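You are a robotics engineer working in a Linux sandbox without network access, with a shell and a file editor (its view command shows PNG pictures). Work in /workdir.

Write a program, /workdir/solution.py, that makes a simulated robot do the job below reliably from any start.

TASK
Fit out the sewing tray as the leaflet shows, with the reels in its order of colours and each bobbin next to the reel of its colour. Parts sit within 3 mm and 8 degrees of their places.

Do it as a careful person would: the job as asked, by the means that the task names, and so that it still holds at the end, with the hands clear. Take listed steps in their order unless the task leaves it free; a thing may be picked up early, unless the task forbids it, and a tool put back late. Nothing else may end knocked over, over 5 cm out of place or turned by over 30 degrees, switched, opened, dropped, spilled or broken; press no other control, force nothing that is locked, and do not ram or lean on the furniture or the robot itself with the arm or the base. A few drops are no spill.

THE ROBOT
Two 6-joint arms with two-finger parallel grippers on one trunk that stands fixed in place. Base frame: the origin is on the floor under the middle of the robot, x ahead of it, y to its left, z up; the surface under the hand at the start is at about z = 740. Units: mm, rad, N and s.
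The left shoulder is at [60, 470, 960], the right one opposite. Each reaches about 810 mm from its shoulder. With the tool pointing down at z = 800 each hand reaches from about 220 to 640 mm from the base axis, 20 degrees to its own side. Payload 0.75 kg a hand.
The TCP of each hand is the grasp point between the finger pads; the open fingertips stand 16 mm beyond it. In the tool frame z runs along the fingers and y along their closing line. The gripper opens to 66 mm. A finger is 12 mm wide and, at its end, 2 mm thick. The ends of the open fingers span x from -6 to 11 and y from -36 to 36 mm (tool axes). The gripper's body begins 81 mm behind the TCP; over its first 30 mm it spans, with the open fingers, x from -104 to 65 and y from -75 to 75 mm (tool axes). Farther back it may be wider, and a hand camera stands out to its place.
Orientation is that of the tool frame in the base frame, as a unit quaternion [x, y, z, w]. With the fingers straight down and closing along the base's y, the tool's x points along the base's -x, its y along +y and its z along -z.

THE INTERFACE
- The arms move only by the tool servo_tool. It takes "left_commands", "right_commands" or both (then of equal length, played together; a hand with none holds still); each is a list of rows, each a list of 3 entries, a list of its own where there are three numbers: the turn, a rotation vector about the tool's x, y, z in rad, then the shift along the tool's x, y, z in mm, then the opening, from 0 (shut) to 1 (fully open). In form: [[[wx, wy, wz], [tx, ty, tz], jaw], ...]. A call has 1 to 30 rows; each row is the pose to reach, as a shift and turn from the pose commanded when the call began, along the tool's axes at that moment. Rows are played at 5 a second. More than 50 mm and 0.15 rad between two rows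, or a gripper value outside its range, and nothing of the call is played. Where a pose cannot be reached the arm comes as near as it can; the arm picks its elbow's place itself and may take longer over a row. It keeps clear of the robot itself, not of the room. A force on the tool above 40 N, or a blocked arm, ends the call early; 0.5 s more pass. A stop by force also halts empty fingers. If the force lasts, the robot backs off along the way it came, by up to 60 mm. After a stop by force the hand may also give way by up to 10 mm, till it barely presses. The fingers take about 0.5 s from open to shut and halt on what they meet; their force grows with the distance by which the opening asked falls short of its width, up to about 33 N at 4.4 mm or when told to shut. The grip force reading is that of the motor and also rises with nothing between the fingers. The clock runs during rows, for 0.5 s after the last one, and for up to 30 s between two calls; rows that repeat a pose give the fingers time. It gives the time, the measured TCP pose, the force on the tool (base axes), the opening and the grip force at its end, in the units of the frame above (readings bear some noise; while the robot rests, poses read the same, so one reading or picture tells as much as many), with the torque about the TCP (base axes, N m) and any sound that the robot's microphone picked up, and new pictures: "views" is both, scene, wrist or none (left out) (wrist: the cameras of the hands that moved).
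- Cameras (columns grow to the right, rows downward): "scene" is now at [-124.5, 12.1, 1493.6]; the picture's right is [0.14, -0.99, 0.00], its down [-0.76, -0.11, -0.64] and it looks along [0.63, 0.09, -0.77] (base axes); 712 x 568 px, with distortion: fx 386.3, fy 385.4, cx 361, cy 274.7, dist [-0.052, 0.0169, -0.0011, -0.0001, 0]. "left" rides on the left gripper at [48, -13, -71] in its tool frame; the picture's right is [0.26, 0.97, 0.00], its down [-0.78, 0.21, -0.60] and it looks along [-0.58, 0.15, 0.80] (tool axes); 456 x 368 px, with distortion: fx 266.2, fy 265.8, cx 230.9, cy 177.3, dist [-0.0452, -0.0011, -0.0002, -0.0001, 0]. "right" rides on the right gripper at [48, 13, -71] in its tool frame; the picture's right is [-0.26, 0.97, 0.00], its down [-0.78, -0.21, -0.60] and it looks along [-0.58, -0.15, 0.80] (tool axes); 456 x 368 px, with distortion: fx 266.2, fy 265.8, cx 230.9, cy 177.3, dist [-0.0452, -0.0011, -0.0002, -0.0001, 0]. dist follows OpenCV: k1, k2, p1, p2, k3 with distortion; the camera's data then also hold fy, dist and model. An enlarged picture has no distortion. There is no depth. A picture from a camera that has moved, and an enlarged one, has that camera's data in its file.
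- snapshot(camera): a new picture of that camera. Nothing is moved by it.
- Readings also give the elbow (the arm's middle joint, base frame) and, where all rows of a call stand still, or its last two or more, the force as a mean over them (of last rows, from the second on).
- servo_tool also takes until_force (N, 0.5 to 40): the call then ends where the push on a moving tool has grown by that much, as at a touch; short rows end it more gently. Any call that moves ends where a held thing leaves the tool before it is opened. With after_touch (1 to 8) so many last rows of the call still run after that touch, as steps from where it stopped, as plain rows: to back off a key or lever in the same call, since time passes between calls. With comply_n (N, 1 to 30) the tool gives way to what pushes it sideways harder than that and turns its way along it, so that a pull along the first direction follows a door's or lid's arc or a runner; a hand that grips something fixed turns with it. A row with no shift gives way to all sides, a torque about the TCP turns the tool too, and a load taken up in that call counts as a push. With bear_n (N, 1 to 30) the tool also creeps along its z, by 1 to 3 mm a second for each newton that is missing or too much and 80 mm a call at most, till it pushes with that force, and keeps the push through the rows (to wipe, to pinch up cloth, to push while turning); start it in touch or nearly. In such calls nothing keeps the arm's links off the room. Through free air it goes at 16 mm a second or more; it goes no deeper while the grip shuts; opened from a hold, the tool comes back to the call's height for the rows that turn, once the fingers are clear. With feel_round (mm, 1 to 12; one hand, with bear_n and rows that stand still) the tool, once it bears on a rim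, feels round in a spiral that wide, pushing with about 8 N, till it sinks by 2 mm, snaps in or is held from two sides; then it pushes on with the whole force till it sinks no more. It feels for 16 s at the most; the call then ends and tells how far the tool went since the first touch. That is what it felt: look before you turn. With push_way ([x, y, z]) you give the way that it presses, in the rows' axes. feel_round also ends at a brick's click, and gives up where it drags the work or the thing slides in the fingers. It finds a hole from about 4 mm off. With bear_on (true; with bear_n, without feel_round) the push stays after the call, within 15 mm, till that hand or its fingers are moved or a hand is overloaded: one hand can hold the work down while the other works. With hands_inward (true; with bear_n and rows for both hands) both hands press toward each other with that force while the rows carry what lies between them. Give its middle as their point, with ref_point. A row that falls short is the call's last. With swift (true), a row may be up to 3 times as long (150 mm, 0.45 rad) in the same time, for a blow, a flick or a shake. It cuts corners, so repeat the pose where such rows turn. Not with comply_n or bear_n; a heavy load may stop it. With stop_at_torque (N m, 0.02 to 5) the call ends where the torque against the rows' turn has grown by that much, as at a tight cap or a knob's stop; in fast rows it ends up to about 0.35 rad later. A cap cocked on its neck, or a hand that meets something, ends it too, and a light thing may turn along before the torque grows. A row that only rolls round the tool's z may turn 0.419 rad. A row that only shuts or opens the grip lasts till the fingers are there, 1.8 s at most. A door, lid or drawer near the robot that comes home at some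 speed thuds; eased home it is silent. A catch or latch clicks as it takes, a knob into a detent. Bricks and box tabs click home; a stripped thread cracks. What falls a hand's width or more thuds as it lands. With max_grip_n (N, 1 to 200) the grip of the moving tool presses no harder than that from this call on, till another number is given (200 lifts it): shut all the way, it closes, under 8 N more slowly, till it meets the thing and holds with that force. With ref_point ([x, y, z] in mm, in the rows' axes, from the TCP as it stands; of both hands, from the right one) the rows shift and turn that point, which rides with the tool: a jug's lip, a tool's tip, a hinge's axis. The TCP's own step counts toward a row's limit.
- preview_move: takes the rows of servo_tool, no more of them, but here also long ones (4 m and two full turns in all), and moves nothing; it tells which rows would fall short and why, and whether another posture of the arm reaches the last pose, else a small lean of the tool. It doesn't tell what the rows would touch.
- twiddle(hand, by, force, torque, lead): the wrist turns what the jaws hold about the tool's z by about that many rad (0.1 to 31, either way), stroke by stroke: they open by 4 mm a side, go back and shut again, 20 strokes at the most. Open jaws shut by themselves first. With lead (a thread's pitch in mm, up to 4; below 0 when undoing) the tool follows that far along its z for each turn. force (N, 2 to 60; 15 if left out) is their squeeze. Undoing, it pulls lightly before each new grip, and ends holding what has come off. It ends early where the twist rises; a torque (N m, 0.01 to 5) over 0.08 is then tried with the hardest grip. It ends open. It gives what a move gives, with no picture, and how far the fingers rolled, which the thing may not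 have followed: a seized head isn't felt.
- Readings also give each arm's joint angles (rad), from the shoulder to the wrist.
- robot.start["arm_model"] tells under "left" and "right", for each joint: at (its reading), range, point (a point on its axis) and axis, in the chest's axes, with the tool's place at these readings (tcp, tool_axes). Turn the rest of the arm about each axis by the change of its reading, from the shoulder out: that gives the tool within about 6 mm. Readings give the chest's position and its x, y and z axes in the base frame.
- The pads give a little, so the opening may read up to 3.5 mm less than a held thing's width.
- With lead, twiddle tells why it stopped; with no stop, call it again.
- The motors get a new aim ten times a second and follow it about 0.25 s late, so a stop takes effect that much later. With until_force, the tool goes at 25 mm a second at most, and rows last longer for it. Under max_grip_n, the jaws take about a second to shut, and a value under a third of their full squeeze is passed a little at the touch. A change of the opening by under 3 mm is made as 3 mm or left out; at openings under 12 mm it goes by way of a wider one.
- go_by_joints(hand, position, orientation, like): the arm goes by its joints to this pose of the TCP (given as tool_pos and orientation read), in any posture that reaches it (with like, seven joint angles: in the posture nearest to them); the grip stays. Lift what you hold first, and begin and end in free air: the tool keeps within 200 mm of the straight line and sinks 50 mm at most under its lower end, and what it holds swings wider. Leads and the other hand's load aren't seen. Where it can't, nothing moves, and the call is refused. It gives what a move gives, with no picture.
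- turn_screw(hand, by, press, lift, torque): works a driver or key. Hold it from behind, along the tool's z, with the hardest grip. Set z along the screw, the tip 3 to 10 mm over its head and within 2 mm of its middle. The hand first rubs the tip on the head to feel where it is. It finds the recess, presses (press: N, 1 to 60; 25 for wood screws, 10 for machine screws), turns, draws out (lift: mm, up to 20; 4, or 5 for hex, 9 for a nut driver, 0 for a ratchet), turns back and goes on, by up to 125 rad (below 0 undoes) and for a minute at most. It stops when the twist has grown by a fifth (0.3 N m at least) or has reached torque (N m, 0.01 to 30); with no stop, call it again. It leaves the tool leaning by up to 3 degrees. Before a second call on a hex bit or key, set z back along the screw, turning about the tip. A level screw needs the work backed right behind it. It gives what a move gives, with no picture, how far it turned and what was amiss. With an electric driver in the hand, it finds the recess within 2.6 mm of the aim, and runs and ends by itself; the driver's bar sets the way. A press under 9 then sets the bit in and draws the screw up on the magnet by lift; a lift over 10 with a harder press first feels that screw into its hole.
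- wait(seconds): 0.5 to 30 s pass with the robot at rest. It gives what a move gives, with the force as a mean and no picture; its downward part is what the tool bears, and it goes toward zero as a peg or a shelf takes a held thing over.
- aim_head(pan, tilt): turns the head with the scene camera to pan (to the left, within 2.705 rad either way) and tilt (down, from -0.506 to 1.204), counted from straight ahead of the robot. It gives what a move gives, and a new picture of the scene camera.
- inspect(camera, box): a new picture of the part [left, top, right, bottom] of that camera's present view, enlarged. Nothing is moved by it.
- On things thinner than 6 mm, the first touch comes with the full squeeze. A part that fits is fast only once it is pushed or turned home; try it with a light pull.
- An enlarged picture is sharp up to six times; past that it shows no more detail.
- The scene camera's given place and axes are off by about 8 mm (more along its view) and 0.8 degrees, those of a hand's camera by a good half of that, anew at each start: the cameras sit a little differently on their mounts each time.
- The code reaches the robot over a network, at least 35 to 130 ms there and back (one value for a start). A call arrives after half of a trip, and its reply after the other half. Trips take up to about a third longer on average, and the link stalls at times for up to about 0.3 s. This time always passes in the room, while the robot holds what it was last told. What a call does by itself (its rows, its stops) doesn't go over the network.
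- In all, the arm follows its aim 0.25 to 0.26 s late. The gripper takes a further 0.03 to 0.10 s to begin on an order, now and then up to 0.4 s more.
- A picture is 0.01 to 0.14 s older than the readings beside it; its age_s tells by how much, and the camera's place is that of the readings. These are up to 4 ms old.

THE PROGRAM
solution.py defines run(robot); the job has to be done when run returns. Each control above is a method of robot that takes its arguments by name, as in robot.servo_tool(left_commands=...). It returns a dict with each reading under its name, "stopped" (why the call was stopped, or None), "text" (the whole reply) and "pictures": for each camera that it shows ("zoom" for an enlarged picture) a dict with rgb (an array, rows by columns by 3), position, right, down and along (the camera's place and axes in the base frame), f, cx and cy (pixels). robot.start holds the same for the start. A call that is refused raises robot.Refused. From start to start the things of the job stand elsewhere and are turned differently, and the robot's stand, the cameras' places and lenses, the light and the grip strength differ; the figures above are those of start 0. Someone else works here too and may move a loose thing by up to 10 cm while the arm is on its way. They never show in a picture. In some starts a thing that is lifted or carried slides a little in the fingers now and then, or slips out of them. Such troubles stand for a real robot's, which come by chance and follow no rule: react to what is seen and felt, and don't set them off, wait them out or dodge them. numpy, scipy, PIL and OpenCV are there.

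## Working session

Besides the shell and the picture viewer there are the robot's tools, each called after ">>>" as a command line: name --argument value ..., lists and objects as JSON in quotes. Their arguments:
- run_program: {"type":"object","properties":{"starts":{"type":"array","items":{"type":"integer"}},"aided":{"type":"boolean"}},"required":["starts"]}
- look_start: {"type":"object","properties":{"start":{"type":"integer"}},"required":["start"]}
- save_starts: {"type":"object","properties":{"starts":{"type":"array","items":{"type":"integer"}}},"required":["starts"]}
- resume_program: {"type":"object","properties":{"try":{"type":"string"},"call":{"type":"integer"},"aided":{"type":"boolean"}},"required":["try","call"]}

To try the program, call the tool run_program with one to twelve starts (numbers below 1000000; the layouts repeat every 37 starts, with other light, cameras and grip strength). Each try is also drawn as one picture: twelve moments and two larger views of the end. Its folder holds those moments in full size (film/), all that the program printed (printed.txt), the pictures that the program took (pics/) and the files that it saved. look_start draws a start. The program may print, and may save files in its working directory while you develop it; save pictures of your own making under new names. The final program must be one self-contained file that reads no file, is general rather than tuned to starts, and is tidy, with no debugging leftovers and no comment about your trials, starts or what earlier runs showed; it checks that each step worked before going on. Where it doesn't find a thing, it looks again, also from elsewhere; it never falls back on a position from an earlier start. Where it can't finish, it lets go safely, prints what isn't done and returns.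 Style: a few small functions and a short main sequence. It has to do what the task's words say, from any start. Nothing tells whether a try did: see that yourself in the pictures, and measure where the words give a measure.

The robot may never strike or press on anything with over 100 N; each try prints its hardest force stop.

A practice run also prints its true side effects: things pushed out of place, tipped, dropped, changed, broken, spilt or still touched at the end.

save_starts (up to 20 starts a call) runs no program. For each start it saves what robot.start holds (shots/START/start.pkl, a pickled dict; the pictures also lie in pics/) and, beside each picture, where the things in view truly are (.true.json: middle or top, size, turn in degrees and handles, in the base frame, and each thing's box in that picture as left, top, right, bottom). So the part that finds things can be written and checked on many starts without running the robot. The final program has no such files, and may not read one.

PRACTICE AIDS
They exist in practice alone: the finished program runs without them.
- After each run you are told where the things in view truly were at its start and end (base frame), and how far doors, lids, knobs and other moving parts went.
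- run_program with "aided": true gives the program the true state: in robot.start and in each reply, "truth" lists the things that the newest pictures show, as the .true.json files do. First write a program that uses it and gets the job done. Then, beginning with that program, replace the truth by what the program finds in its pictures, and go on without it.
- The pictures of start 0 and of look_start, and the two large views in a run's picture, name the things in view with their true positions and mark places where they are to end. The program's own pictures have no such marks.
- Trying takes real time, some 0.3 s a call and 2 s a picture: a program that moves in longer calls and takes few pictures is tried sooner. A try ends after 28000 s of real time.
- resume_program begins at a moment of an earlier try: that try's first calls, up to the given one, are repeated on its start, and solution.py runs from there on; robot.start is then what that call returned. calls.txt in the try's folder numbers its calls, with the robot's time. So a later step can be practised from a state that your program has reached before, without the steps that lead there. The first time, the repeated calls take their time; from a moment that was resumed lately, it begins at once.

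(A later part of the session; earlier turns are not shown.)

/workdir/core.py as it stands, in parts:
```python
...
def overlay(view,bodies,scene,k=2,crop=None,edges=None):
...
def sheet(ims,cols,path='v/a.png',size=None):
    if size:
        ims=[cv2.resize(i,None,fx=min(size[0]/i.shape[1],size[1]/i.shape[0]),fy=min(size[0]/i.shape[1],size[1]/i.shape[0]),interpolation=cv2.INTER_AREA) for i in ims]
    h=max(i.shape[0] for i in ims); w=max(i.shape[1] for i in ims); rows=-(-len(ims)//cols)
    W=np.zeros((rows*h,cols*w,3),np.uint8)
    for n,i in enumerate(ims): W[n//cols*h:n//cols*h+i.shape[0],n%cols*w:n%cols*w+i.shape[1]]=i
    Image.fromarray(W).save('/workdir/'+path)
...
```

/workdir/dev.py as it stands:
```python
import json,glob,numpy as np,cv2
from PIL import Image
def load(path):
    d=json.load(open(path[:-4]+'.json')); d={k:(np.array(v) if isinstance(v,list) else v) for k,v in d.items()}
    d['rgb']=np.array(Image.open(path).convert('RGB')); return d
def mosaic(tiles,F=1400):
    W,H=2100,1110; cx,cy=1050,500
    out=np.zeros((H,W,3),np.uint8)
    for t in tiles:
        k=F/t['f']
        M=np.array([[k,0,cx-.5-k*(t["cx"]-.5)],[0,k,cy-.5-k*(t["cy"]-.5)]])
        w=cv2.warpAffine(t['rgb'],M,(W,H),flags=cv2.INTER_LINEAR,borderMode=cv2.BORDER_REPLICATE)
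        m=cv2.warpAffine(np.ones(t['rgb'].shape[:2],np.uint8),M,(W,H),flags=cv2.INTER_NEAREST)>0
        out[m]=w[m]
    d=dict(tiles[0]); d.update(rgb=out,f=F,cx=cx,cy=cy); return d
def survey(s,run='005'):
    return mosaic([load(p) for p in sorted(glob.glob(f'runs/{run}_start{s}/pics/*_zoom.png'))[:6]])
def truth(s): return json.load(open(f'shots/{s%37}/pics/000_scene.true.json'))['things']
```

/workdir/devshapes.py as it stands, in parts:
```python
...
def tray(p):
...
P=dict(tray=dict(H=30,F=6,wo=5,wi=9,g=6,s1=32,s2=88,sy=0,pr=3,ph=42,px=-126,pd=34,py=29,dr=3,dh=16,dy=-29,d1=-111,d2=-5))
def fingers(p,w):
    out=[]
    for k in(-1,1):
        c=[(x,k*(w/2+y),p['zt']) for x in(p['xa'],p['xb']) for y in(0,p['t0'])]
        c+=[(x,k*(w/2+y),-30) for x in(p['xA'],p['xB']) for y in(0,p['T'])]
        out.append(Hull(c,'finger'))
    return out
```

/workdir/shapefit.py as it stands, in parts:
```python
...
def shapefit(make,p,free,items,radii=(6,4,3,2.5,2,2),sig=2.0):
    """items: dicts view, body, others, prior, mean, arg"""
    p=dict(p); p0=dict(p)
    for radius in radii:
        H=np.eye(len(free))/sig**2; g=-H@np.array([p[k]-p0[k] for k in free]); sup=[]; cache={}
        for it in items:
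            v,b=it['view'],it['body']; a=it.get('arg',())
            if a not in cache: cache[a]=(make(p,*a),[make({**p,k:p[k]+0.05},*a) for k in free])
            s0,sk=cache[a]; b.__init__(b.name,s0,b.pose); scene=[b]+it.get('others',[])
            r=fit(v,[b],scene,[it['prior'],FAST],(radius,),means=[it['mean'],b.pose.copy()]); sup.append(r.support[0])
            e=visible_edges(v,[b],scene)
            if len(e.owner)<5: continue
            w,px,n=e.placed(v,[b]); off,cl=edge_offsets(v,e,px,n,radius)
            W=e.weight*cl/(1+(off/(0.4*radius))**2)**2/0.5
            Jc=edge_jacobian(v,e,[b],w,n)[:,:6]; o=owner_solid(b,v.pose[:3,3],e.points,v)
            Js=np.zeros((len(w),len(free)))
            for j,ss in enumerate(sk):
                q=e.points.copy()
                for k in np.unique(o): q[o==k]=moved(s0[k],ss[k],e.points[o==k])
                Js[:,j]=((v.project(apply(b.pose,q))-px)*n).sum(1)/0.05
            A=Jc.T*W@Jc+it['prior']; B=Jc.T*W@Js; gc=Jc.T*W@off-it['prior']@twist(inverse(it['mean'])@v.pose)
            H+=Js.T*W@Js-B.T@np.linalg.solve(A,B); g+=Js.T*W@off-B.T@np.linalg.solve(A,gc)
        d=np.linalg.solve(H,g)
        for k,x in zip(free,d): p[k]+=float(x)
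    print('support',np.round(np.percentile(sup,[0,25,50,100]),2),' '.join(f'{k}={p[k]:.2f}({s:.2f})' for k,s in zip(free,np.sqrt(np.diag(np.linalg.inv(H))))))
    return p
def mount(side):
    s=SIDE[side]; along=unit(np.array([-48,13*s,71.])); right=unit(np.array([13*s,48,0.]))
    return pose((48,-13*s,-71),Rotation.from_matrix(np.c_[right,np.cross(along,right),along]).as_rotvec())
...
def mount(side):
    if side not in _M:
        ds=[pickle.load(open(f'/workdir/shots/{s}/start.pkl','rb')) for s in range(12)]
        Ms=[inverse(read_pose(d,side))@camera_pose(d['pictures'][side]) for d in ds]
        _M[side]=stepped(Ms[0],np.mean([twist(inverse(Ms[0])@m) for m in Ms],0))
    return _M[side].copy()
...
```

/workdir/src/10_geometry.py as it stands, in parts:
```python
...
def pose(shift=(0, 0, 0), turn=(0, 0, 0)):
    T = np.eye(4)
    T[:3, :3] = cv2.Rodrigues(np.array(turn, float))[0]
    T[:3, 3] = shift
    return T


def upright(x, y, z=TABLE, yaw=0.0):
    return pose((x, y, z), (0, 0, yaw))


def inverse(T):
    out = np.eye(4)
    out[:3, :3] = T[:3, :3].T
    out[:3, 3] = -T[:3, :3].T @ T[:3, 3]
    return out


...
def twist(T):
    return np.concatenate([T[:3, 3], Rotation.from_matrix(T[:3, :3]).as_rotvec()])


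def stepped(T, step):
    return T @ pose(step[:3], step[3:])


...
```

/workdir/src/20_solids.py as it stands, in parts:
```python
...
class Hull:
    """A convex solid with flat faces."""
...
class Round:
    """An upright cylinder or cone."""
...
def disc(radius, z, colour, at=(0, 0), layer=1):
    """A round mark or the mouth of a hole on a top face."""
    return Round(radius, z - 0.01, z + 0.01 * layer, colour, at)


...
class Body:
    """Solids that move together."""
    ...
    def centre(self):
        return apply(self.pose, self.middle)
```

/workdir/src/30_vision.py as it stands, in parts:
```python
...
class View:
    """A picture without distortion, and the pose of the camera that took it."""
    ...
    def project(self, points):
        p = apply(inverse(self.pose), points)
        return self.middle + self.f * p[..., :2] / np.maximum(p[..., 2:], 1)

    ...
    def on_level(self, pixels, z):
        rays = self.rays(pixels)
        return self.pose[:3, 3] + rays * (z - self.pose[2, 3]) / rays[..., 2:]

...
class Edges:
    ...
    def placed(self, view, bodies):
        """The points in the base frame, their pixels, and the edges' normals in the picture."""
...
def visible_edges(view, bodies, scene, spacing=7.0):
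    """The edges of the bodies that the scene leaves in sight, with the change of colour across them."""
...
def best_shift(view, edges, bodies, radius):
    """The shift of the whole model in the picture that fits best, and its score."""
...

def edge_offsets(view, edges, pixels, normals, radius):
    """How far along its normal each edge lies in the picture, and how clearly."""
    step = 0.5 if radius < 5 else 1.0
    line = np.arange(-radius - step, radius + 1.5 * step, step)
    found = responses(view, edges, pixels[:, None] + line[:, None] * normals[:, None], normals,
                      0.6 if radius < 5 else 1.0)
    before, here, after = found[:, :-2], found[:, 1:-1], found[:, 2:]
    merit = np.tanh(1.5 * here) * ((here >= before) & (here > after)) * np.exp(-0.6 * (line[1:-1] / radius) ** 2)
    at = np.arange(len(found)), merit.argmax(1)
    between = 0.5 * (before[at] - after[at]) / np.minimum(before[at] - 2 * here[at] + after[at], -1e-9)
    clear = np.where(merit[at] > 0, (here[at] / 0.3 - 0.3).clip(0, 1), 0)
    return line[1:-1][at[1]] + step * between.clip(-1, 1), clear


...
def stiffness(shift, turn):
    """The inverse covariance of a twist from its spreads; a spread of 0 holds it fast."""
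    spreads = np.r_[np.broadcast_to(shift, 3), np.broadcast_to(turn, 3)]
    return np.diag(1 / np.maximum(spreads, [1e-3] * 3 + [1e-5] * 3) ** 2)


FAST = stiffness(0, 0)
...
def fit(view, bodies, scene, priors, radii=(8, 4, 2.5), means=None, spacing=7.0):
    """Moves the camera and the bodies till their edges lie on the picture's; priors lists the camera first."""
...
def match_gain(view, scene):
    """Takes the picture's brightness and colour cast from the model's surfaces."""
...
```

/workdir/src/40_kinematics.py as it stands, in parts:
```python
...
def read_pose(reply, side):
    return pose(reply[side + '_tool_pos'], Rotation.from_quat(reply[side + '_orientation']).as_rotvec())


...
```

View /workdir/v/a.png

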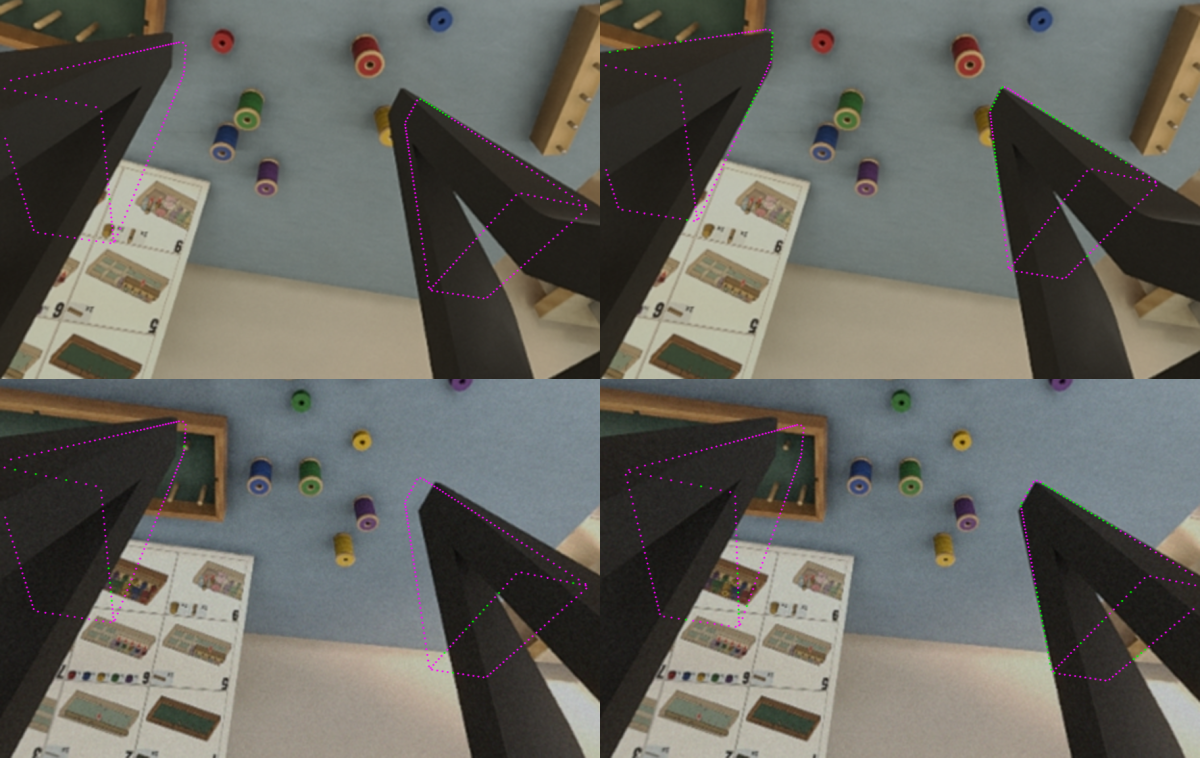

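```bash
cd /workdir; python3 - <<'EOF'
import re
s=open('shapefit.py').read()
s=s.replace("sup=[]; cache={}","sup=[]; cache={}; back=[]")
s=s.replace("            H+=Js.T*W@Js","            back.append((v,A,B,gc))\n            H+=Js.T*W@Js")
s=s.replace("        for k,x in zip(free,d)","        for v,A,B,gc in back: v.pose=stepped(v.pose,np.linalg.solve(A,gc-B@d))\n        for k,x in zip(free,d)")
open('shapefit.py','w').write(s)
s=open('src/30_vision.py').read()
s=s.replace('''def edge_offsets(''','''def search(view, bodies, scene, radius, nudges=(np.zeros(6),), mover=None, slide=False):
    """Tries nudges of the camera (or of a mover) with every shift in the picture, and takes the best."""
    edges, mover = visible_edges(view, bodies, scene), mover or view
    if len(edges.owner) < 8:
        return 0.0
    first, found = mover.pose, []
    for nudge in nudges:
        mover.pose = stepped(first, nudge)
        found.append((*best_shift(view, edges, bodies, radius), mover.pose))
    shift, score, mover.pose = max(found, key=lambda f: f[1])
    depth = np.median((edges.placed(view, bodies)[0] - view.pose[:3, 3]) @ view.pose[:3, 2])
    if mover is not view:
        mover.pose = pose(view.pose[:3, :2] @ shift * depth / view.f) @ mover.pose
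    elif slide:
        view.pose = view.pose @ pose(np.r_[-shift * depth / view.f, 0])
    else:
        view.pose = view.pose @ pose(turn=np.r_[shift[1], -shift[0], 0] / view.f)
    return score


def edge_offsets(''')
open('src/30_vision.py','w').write(s)
EOF
cat >> devshapes.py <<'EOF'
def roots(w):
    return [Hull([(x,k*(w/2+y),z) for z,xs,ys in((-30,(-17,15),(0,14)),(-45,(-21,22),(0,22)),(-65,(-27,24),(0,27)),(-81,(-27,20),(0,27))) for x in xs for y in ys],'finger') for k in(-1,1)]
EOF
cat > t3.py <<'EOF'
from shapefit import *
p=dict(zt=16,xa=-4.5,xb=4.5,t0=1.5,xA=-17,xB=15,T=14)
items=[]
for s in range(0,37):
    d=pickle.load(open(f'shots/{s}/start.pkl','rb'))
    for h in SIDE:
        T=read_pose(d,h); v=View(d['pictures'][h],T@mount(h)); b=Body('f',fingers(p,66),T); ro=Body('r',roots(66),T)
        v.gain=np.ones(3)*np.median(v.rgb)/100
        m=v.pose.copy(); sc=search(v,[b],[b,ro],28,[np.r_[0,0,z,0,0,0] for z in range(-9,10,3)],slide=True)
        it=dict(view=v,body=b,prior=stiffness(3,0.006),mean=m,arg=(66,),s=s,h=h,others=[ro])
        fit(v,[b],[b,ro],[it['prior'],FAST],(8,4),means=[m,T]); items.append(it)
p=shapefit(fingers,p,['zt','xa','xb','t0','xA','xB','T'],items,sig=4)
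for h in SIDE:
    E=np.array([twist(inverse(it['mean'])@it['view'].pose)*[1,1,1,57,57,57] for it in items if it['h']==h]); print(h,E.mean(0),E.std(0),np.abs(E).max(0))
L=pickle.load(open('runs/006_start0/log.pkl','rb')); ims=[]
for i,w in((105,40),(106,20)):
    v=View(L[i]['r']['pictures']['left'],items[0]['view'].pose); T=items[0]['body'].pose; b=Body('f',fingers(p,w)+roots(w),T); ims.append(overlay(v,[b],[b],2)[160:])
sheet([overlay(it['view'],[it['body']],[it['body']]+it['others'],2)[160:] for it in items[3:5]]+ims,2,size=(640,400))
EOF
time python3 t3.py
```

```text
support [0.4  0.61 0.67 0.81] zt=15.60(0.12) xa=-1.67(0.35) xb=8.18(0.35) t0=1.10(0.10) xA=-11.09(0.35) xB=18.42(0.35) T=17.64(0.17)
left [ 0.75  0.34  0.07  0.02 -0.09 -0.09] [2.55 2.71 3.45 0.17 0.28 0.23] [8.51 5.59 7.13 0.38 0.57 0.52]
right [-0.04  0.39 -0.25  0.05  0.11  0.11] [2.41 2.43 3.12 0.2  0.26 0.28] [7.13 5.51 6.84 0.43 0.57 0.93]
real	0m15.547s
user	0m14.081s
sys	0m1.772s
```

View /workdir/v/a.png

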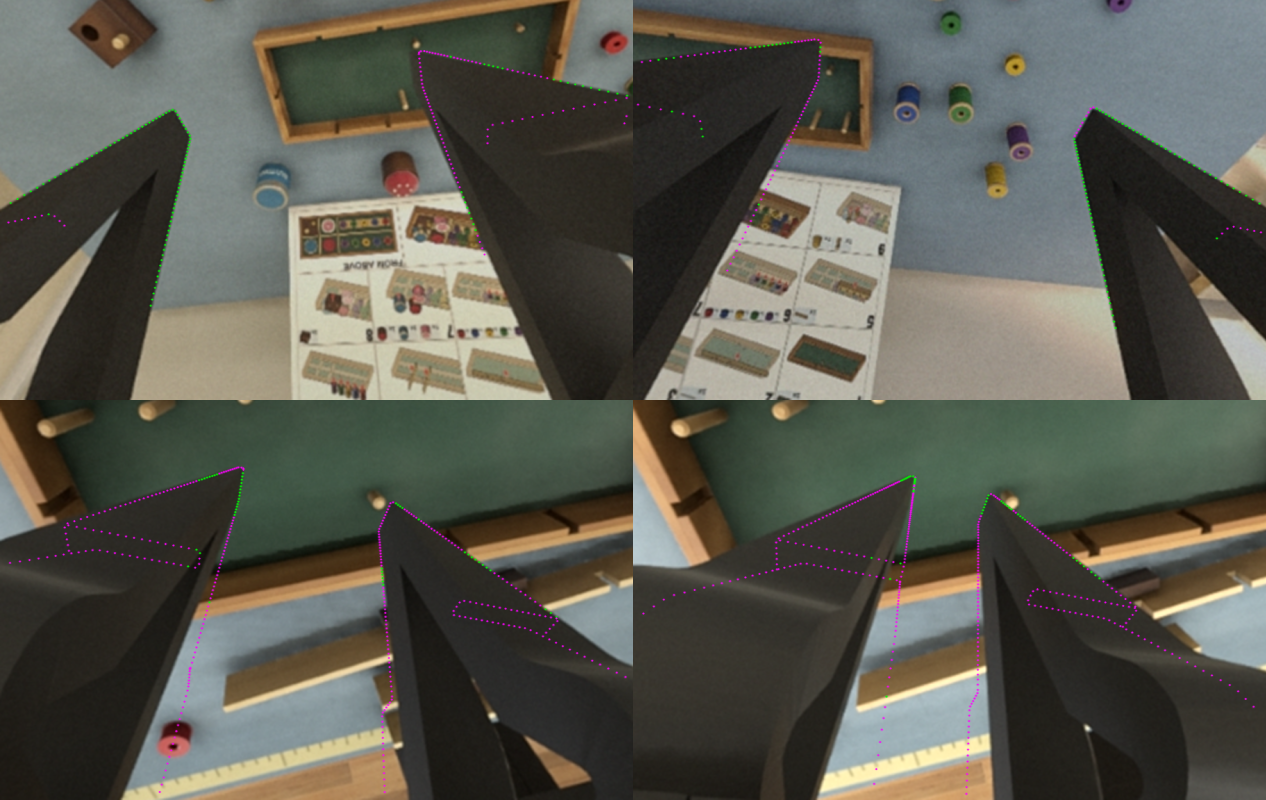

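```bash
cd /workdir; python3 - <<'EOF'
s=open('devshapes.py').read()
s=s.replace("for y in(0,p['t0'])]","for y in(p['g0'],p['t0'])]").replace("for y in(0,p['T'])]","for y in(p['G'],p['T'])]")
s=s.replace("((-30,(-17,15),(0,14)),(-45,(-21,22),(0,22)),(-65,(-27,24),(0,27)),(-81,(-27,20),(0,27)))","((-30,(-11.5,19),(2,18)),(-45,(-15,25),(3,24)),(-65,(-19,25),(3,28)),(-81,(-19,22),(3,28)))")
open('devshapes.py','w').write(s)
s=open('t3.py').read()
s=s.replace("p=dict(zt=16,xa=-4.5,xb=4.5,t0=1.5,xA=-17,xB=15,T=14)","p=dict(zt=15.6,xa=-1.7,xb=8.2,t0=1.3,xA=-11,xB=18.4,T=17.6,g0=0,G=2)").replace("'xB','T']","'xB','T','g0','G']")
s=s.replace("p=shapefit(","""L=pickle.load(open('runs/006_start0/log.pkl','rb'))
p=shapefit(fingers,p,['zt','xa','xb','t0','xA','xB','T','g0','G'],items,sig=4)
for i,w in((105,40),(106,20),(107,0.01))*4:
    i0=items[0]; items.append(dict(i0,h='',view=View(L[i]['r']['pictures']['left'],i0['view'].pose),body=Body('f',fingers(p,w),i0['body'].pose),others=[Body('r',roots(w),i0['body'].pose)],arg=(w,),mean=i0['view'].pose,prior=stiffness(0.2,0.002)))
p=shapefit(""",1)
open('t3.py','w').write(s)
EOF
time python3 t3.py
cat > t4.py <<'EOF'
from shapefit import *
FP=dict(zt=15.6,xa=-1.7,xb=8.2,t0=1.3,xA=-11,xB=18.4,T=17.6,g0=0,G=2)
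p=dict(P['tray'],px=-127.5,pd=33.8,s1=27,d2=-10,py=28.5)
TP=upright(480,100,740,np.radians(-91))
L=pickle.load(open('runs/006_start0/log.pkl','rb'))
items=[]
def add(v,TP,others,nud,rad):
    b=Body('tray',tray(p),TP); m=v.pose.copy(); match_gain(v,[b]+others)
    sc=search(v,[b],[b]+others,rad,nud)
    for o in others: o.pose=v.pose@inverse(m)@o.pose
    m2=v.pose.copy()
    r=fit(v,[b],[b]+others,[stiffness(15,0.06),FAST],(14,10,6,4),means=[m,TP])
    for o in others: o.pose=v.pose@inverse(m2)@o.pose
    print(round(sc,2),r.support,end='; ')
    if r.support[0]>0.45: items.append(dict(view=v,body=b,others=others,prior=stiffness(15,0.06),mean=m))
for i in [1,78,79,80,83,84,86,87,88,90,92,94,96,98,100,102,89,91,93,95,97,99,101,103]:
    r=L[i]['r']; v=View(list(r['pictures'].values())[0]); T=read_pose(r,'left')
    add(v,TP,[Body('f',fingers(FP,60)+roots(60)+fingers(FP,72)+roots(72),T)],[np.r_[0,0,z,0,0,a] for z in(-10,0,10) for a in(-.08,-.04,0,.04,.08)],v.f*0.14)
for f in('008','013','014'): add(View(load(f'runs/004_start0/pics/{f}_zoom.png')),TP,[],[np.r_[0,0,0,0,0,a] for a in(-.02,0,.02)],60)
for s in range(12):
    t=truth(s)[0]; add(View(survey(s)),upright(*t['centre'][:2],740,np.radians(t['yaw'])),[],[np.r_[0,0,0,0,0,a] for a in(-.02,0,.02)],45)
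print(len(items))
p=shapefit(tray,p,[k for k in p if k!='ph'],items,radii=(6,5,4,3,2.5,2,2))
pickle.dump((p,[(it['view'].pose,it['mean']) for it in items]),open('v/trayfit.pkl','wb'))
sheet([overlay(it['view'],[it['body']],[it['body']]+it['others'],2) for it in (items[k] for k in(1,9,17,21))],2,'v/b.png',size=(760,620))
EOF
time python3 t4.py
```

```text
support [0.57 0.67 0.72 0.84] zt=7.16(0.34) xa=3.42(0.50) xb=12.25(0.45) t0=-2.14(0.26) xA=-9.47(0.57) xB=19.91(0.41) T=13.58(0.41) g0=-3.68(0.24) G=-0.21(0.26)
support [0.1  0.62 0.69 0.83] zt=7.60(0.16) xa=4.11(0.16) xb=13.00(0.14) t0=-1.82(0.11) xA=-9.00(0.16) xB=20.64(0.13) T=14.42(0.19) g0=-3.43(0.08) G=0.11(0.08)
left [ 1.52 -0.49 -0.5   0.01  0.04 -0.11] [2.75 2.59 3.97 0.14 0.16 0.22] [9.71 5.75 8.31 0.32 0.35 0.46]
right [-0.93 -0.5  -0.45  0.03 -0.05  0.12] [2.49 2.32 4.   0.17 0.15 0.26] [ 8.62  5.81 10.42  0.44  0.37  0.76]
0.62 [0.87]; 0.57 [0.79]; 0.53 [0.76]; 0.58 [0.62]; 0.57 [0.78]; 0.58 [0.67]; 0.64 [0.68]; 0.57 [0.69]; 0.6 [0.69]; 0.63 [0.58]; 0.6 [0.67]; 0.62 [0.69]; 0.67 [0.78]; 0.61 [0.72]; 0.59 [0.7]; 0.57 [0.66]; 0.63 [0.71]; 0.7 [0.61]; 0.65 [0.55]; 0.63 [0.8]; 0.59 [0.72]; 0.57 [0.78]; 0.57 [0.75]; 0.61 [0.77]; 0.67 [0.89]; 0.68 [0.87]; 0.67 [0.85]; 0.67 [0.87]; 0.67 [0.87]; 0.65 [0.81]; 0.67 [0.83]; 0.69 [0.87]; 0.61 [0.76]; 0.59 [0.85]; 0.67 [0.84]; 0.64 [0.82]; 0.65 [0.78]; 0.7 [0.86]; 0.6 [0.8]; 39
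support [0.69 0.8  0.84 0.95] H=30.98(0.04) F=7.49(0.05) wo=4.91(0.04) wi=8.93(0.01) g=5.90(0.06) s1=27.38(0.06) s2=87.43(0.06) sy=-0.05(0.07) pr=2.64(0.01) px=-128.11(0.03) pd=33.98(0.01) py=29.88(0.03) dr=2.96(0.02) dh=18.35(0.07) dy=-30.09(0.03) d1=-111.09(0.04) d2=-9.09(0.04)
real	0m26.834s
user	0m24.865s
sys	0m2.090s

real	1m13.482s
user	1m10.190s
sys	0m3.728s
```

View /workdir/v/b.png

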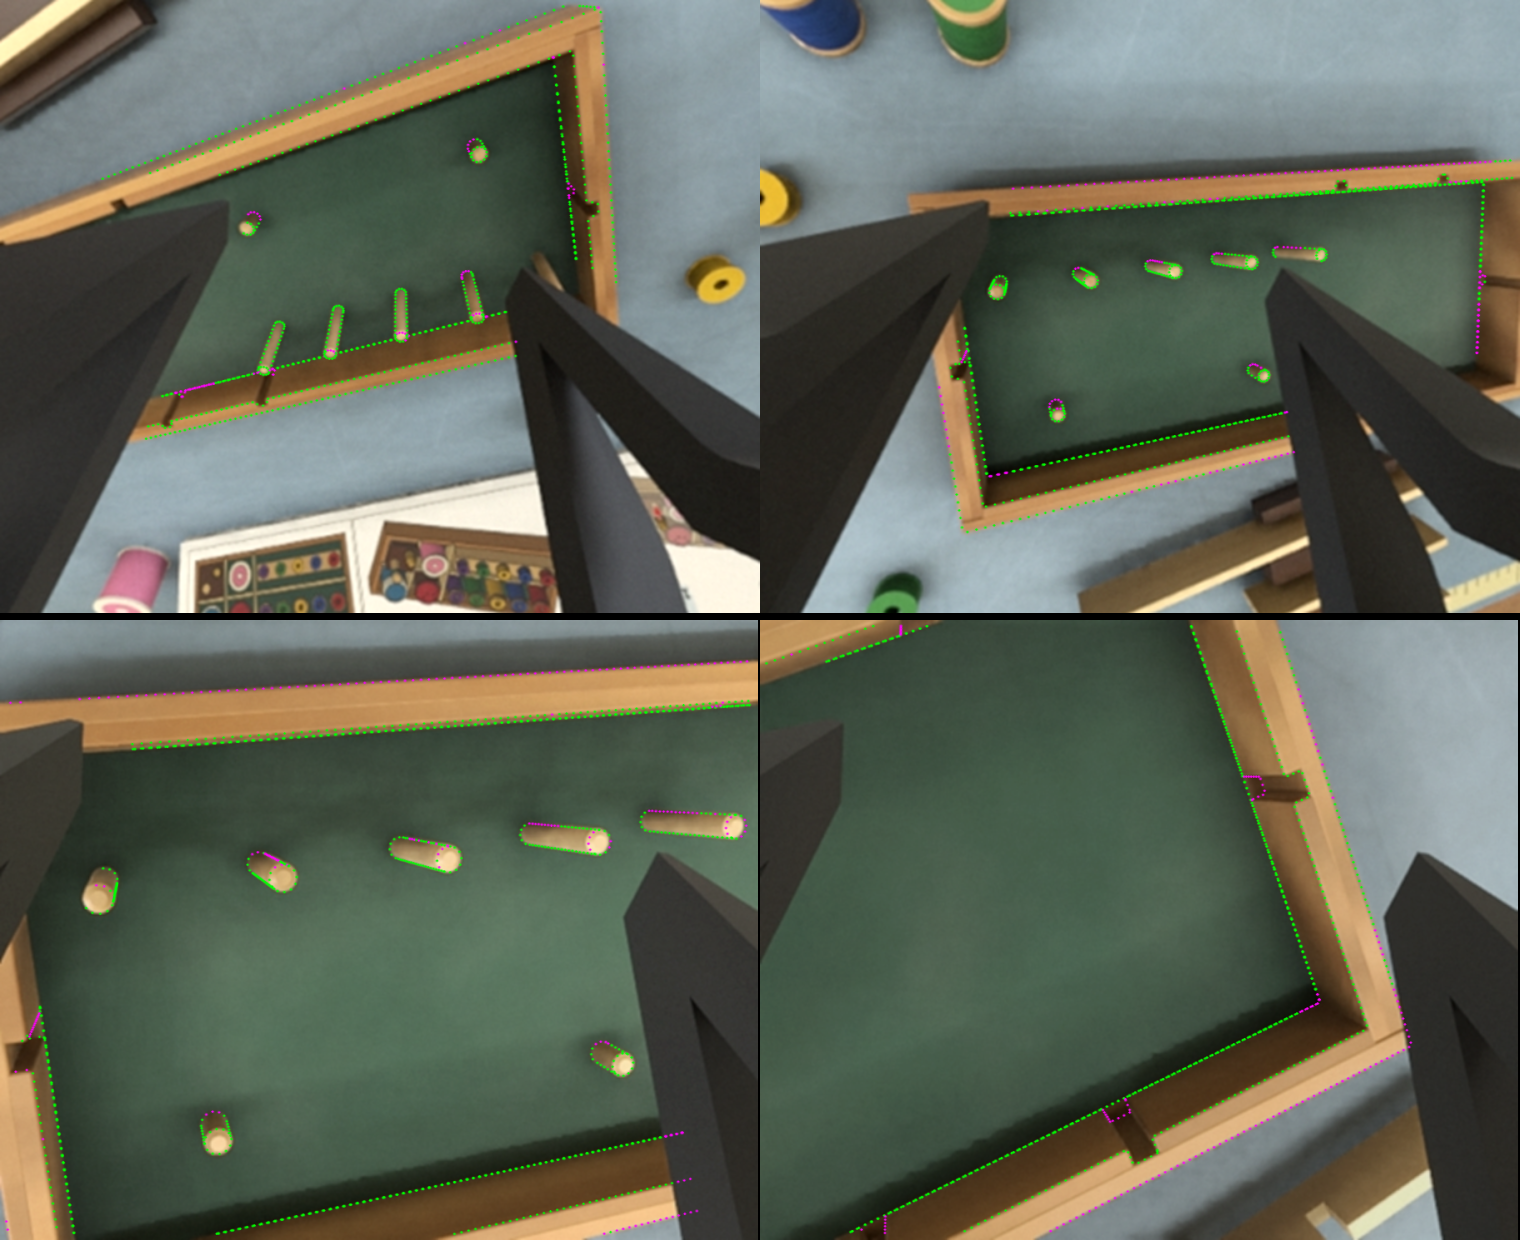

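```bash
cd /workdir
sed -i "s/'T','g0','G'\]/'T','G']/g" t3.py; python3 t3.py; python3 - <<'EOF'
from core import *
L=pickle.load(open('runs/007_start0/log.pkl','rb'))
ims=[]
for i,e in enumerate(L[:12]):
    z=e['r']['pictures'].get('zoom')
    if z is not None and e['tag'] in('reel','bobbin','block','case','thimble','tin','ribbon','cushion'):
        v=View(z); X={'reel':[410,390,762],'bobbin':[376,294,746],'cushion':[300,-249,765],'tin':[593,-337,764]}.get(e['tag'])
        c=(v.size/2+[8,-8]).astype(int) if X is None else (v.size/2+[10,-15]).astype(int)
        ims.append(cv2.resize(z['rgb'][c[1]-110:c[1]+110,c[0]-110:c[0]+110],None,fx=1.8,fy=1.8,interpolation=cv2.INTER_CUBIC))
sheet(ims,4,'v/b.png')
EOF
```

```text
support [0.66 0.78 0.84 0.96] zt=16.90(0.25) xa=-2.01(0.35) xb=7.93(0.35) t0=1.71(0.09) xA=-18.12(0.39) xB=17.69(0.37) T=21.28(0.36) G=4.29(0.09)
support [0.43 0.74 0.82 0.96] zt=16.73(0.14) xa=-2.14(0.10) xb=7.80(0.11) t0=1.69(0.08) xA=-18.49(0.20) xB=17.34(0.12) T=21.82(0.16) G=4.44(0.07)
left [-0.06 -0.   -0.07 -0.01  0.05 -0.12] [3.07 2.88 4.44 0.15 0.17 0.22] [9.07 5.87 9.69 0.33 0.35 0.47]
right [ 0.7  -0.03 -0.02  0.01 -0.06  0.12] [2.77 2.57 4.46 0.18 0.17 0.26] [ 7.99  5.95 12.12  0.44  0.4   0.77]
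```

View /workdir/v/b.png

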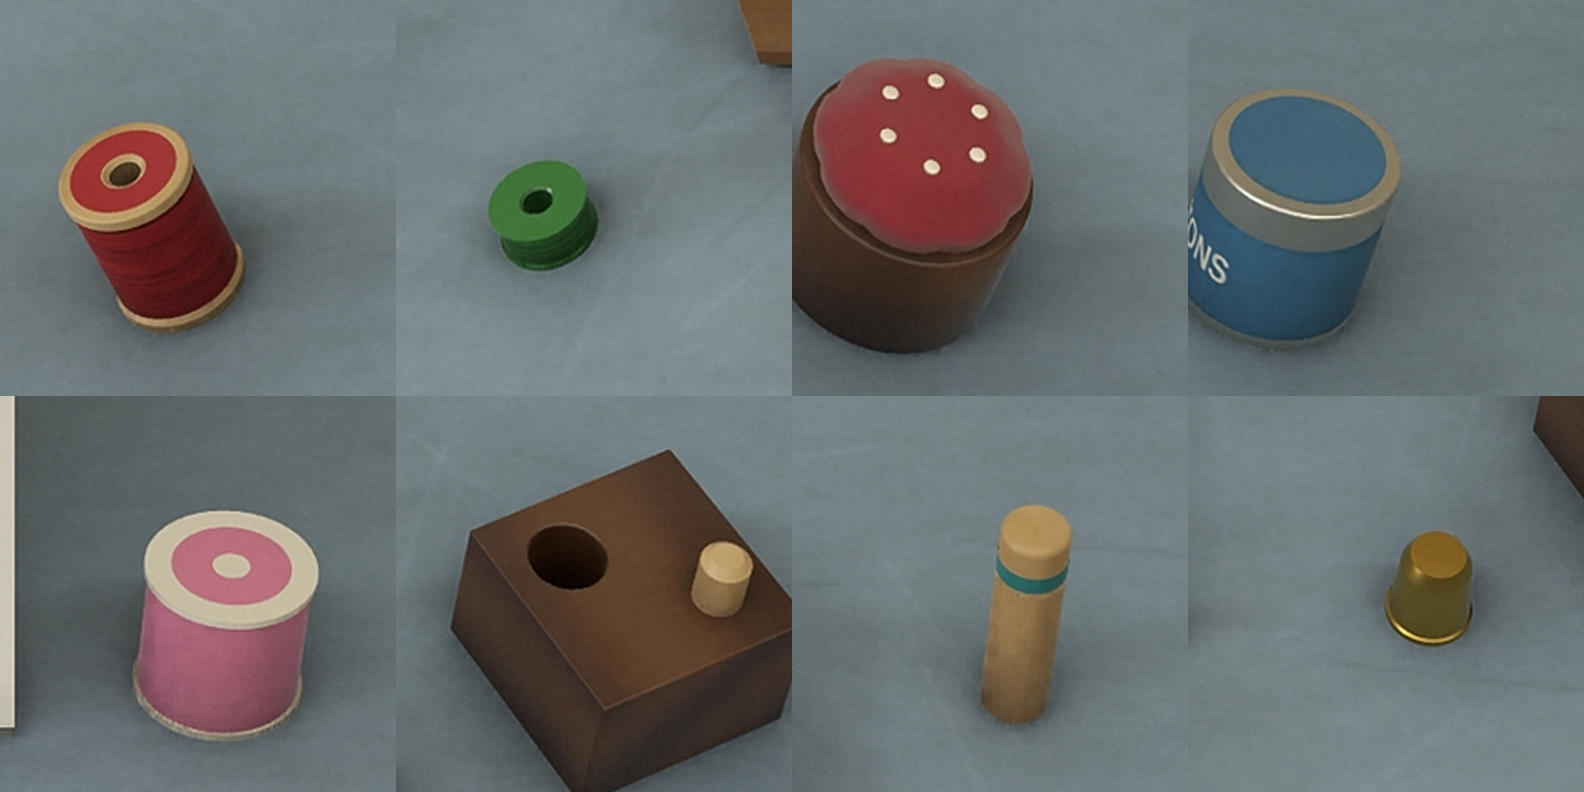

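```bash
cd /workdir
cat >> devshapes.py <<'EOF'
def reel(p,c='red'): return [Round(p['r'],0,p['f0'],'peg'),Round(p['rt'],p['f0'],p['h']-p['f'],c),Round(p['r'],p['h']-p['f'],p['h'],'peg'),disc(p['rl'],p['h'],c),disc(p['ri'],p['h'],'peg',layer=2),disc(p['rh'],p['h'],'hole',layer=3)]
def bobbin(p,c='green'): return [Round(p['r'],0,p['f'],c),Round(p['rt'],p['f'],p['h']-p['f'],c),Round(p['r'],p['h']-p['f'],p['h'],c),disc(p['rh'],p['h'],'hole')]
def cushion(p): return [Round(p['r'],0,p['h'],'walnut'),Round(p['r1'],p['h'],p['h1'],'red',top_radius=p['r2']),Round(p['r2'],p['h1'],p['h2'],'red',top_radius=p['r3']),Round(p['r3'],p['h2'],50,'red',top_radius=4)]
def tin(p): return [Round(p['r0'],0,p['b'],'steel'),Round(p['r0'],p['b'],p['l'],'teal'),Round(p['r'],p['l'],p['h'],'steel'),disc(p['rl'],p['h'],'teal')]
def ribbon(p): return [Round(p['r'],0,p['f'],'white'),Round(p['rt'],p['f'],p['h']-p['f'],'pink'),Round(p['r'],p['h']-p['f'],p['h'],'white'),disc(p['rl'],p['h'],'pink'),disc(p['ri'],p['h'],'white',layer=2)]
def block(p): return [box((-p['x'],p['x']),(-p['y'],p['y']),(0,p['h']),'walnut'),disc(p['rh'],p['h'],'hole',(p['hx'],p['hy'])),Round(p['rp'],p['h'],p['hp'],'peg',(p['px'],p['py']))]
def case(p): return [Round(p['r'],0,p['b0'],'peg'),Round(p['r'],p['b0'],p['b1'],'teal'),Round(p['r'],p['b1'],p['h'],'peg')]
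def thimble(p): return [Round(p['r0'],0,p['b'],'brass'),Round(p['r1'],p['b'],p['h1'],'brass',top_radius=p['r2']),Round(p['r2'],p['h1'],p['h'],'brass',top_radius=p['r3'])]
def rail(p): return [box((-p['x'],p['x']),(-p['y'],p['y']),(0,p['h']),'rail')]+[Round(p['r'],p['h'],p['hp'],'steel',(i*p['d'],0)) for i in range(-2,3)]
def longdiv(p,y=0,z=0):
    t=p['t']/2; g=p['g']/2; ys=(y-t,y+t)
    return [box((-p['L'],p['L']),ys,(z,z+p['n']),'divider')]+[box(xs,ys,(z+p['n'],z+p['H']),'divider') for xs in((-p['L'],p['s1']-g),(p['s1']+g,p['s2']-g),(p['s2']+g,p['L']))]
def shortdiv(p,y=0,z=0):
    t=p['t']/2; g=p['g']/2; ys=(y-t,y+t)
    return [box((-p['l'],p['l']),ys,(z+p['m'],z+p['H']),'divider')]+[box(xs,ys,(z,z+p['m']),'divider') for xs in((-p['l'],-g),(g,p['l']))]
def rack(p):
    g=p['G']/2; xs=(-p['x'],p['x']); d=p['d']
    s=[box(xs,(-p['y'],p['y']),(0,p['z']),'walnut')]+[box(xs,ys,(p['z'],p['h']),'walnut') for ys in((-p['y'],-d-g),(-d+g,-g),(g,d-g),(d+g,p['y']))]
    return s+longdiv(p,d,p['z'])+shortdiv(p,0,p['z'])+shortdiv(p,-d,p['z'])
P.update(reel=dict(r=13.5,rt=12.7,f=3,f0=3,h=42,rl=11,ri=5,rh=3.4),bobbin=dict(r=10,rt=9,f=1,h=12,rh=3.1),
 cushion=dict(r=23,h=33,r1=21.5,h1=40,r2=20.5,h2=47,r3=14),tin=dict(r0=21.5,b=3,l=38,r=22,h=48,rl=18.5),
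 ribbon=dict(r=23,rt=21.5,f=1.5,h=44,rl=16,ri=5),block=dict(x=26,y=27,h=36,rh=8.5,hx=11,hy=11,rp=5.5,hp=50,px=-12,py=-12),
 case=dict(r=7.5,b0=45,b1=50,h=60),thimble=dict(r0=9.5,b=2,r1=8.7,h1=17,r2=7.3,h=21,r3=5.5),
 rail=dict(x=81,y=13,h=32,r=2.3,hp=43,d=34),rack=dict(t=5,g=6,L=148.5,l=61,n=12,m=12,H=24,s1=27.4,s2=87.4,G=6,x=45,y=52,d=40,z=5,h=13))
EOF
cat >> shapefit.py <<'EOF'
def adjoint(T):
    A=np.zeros((6,6)); A[:3,:3]=A[3:,3:]=T[:3,:3]; A[:3,3:]=np.cross(T[:3,3],T[:3,:3].T).T; return A
def onplane_prior(v,b,s):
    A=adjoint(inverse(b.pose)@v.pose); return A.T@s@A
EOF
cat > t5.py <<'EOF'
from shapefit import *
_,cams=pickle.load(open('v/trayfit.pkl','rb')); cams=[c[0] for c in cams[27:]]
L=pickle.load(open('runs/007_start0/log.pkl','rb'))
Z={e['tag']:e['r']['pictures']['zoom'] for e in L[:12] if 'zoom' in e['r']['pictures']}
X={'reel':[410,390,0],'bobbin':[376,294,0],'rail':[346,525,-167],'rack':[324,63,-84],'cushion':[300,-249,0],'tin':[593,-337,0],'ribbon':[721,-131,0],'block':[425,-178,125],'case':[510,-100,0],'thimble':[387,-113,0]}
ims=[]; out={}; S={s:survey(s) for s in range(12)}
for k,x in X.items():
    make=globals()[k]; p=P[k]; items=[]
    todo=[(Z[k],0,x),(S[0],0,x)]
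    name={'rail':'bobbin rail','cushion':'pincushion','reel':'cotton reel'}.get(k)
    for s in range(1,12):
        t=truth(s)
        if name: a=[a for a in t if a['name']==name][0]; todo.append((S[s],s,a['centre'][:2]+[a['yaw']]))
        if k=='rack': todo.append((S[s],s,t[3]['centre'][:2]+[t[3]['yaw']]))
        if k=='bobbin': todo.append((S[s],s,t[12]['centre'][:2]+[0]))
    for pic,s,x in todo:
        v=View(pic,cams[s].copy()); b=Body(k,make(p),upright(x[0],x[1],740,np.radians(x[2])))
        if v.size[0]>1000:
            c=v.project(b.centre()).astype(int); a=(c-260).clip(0); v.rgb=v.rgb[a[1]:c[1]+260,a[0]:c[0]+260].copy(); v.middle=v.middle-a; v.size=np.array(v.rgb.shape[1::-1])
        match_gain(v,[b])
        nud=[np.r_[0,0,0,0,0,a] for a in (np.arange(0,6.28,0.08) if k=='block' else [0])]
        sc=search(v,[b],[b],25,nud,mover=b); b.pose[:3,3]=v.on_level(v.project(b.centre()),740+b.middle[2])-b.pose[:3,:3]@b.middle
        pr=stiffness((9,9,0),(0,0,0.1 if k in('block','rail','rack') else 0))
        r=fit(v,[b],[b],[FAST,pr],(8,5,4))
        items.append(dict(view=v,body=b,prior=onplane_prior(v,b,pr),mean=v.pose.copy()))
    fixed={'rack':['H','t'],'reel':['h'],'bobbin':['h'],'rail':['hp']}.get(k,[])
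    print(k,end=' '); out[k]=shapefit(make,p,[a for a in p if a not in fixed],items,radii=(10,8,6,4,3,2.5,2,2))
    it=items[0]; ims.append(overlay(it['view'],[it['body']],[it['body']],2,'auto'))
sheet(ims,5,'v/b.png',size=(330,400))
EOF
time python3 t5.py
```

```text
reel support [0.88 0.94 0.96 0.98] r=13.30(0.04) rt=12.76(0.04) f=3.22(0.11) f0=4.98(0.19) rl=10.87(0.03) ri=4.82(0.04) rh=2.97(0.05)
bobbin support [0.95 0.98 0.98 1.  ] r=10.10(0.03) rt=10.10(0.04) f=0.15(0.06) rh=2.99(0.04)
rail support [0.78 0.82 0.87 0.96] x=80.66(0.04) y=12.87(0.02) h=32.93(0.05) r=2.30(0.02) d=33.93(0.02)
rack support [0.84 0.88 0.9  0.94] g=5.80(0.07) L=148.45(0.06) l=60.85(0.04) n=11.54(0.13) m=12.60(0.16) s1=27.51(0.05) s2=87.54(0.08) G=5.89(0.15) x=44.94(0.03) y=51.86(0.07) d=40.00(0.01) z=4.50(0.13) h=12.09(0.08)
cushion support [0.56 0.66 0.74 0.82] r=22.40(0.04) h=39.28(0.15) r1=20.34(0.17) h1=41.53(0.12) r2=21.16(0.04) h2=51.35(0.19) r3=11.94(0.13)
tin support [0.79 0.8  0.8  0.82] r0=22.72(0.08) b=3.81(0.22) l=35.82(0.22) r=22.75(0.09) h=48.57(0.21) rl=18.98(0.05)
ribbon support [0.11 0.12 0.14 0.17] r=24.41(0.24) rt=21.09(1.69) f=2.24(0.81) h=44.25(1.13) rl=15.77(0.25) ri=4.05(0.14)
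block support [0.23 0.27 0.31 0.4 ] x=26.45(0.18) y=27.62(0.27) h=35.13(0.59) rh=8.65(0.06) hx=10.96(0.24) hy=9.78(0.28) rp=6.65(0.76) hp=49.83(1.41) px=-14.00(0.68) py=-11.72(0.91)
case support [0.03 0.27 0.5  0.97] r=7.85(0.12) b0=45.94(0.54) b1=50.84(0.54) h=58.45(0.56)
thimble support [0.09 0.3  0.51 0.93] r0=9.52(0.35) b=1.93(1.48) r1=8.48(0.55) h1=18.66(1.23) r2=7.31(0.34) h=20.52(1.01) r3=6.51(0.53)
real	0m33.167s
user	0m33.667s
sys	0m0.712s
```

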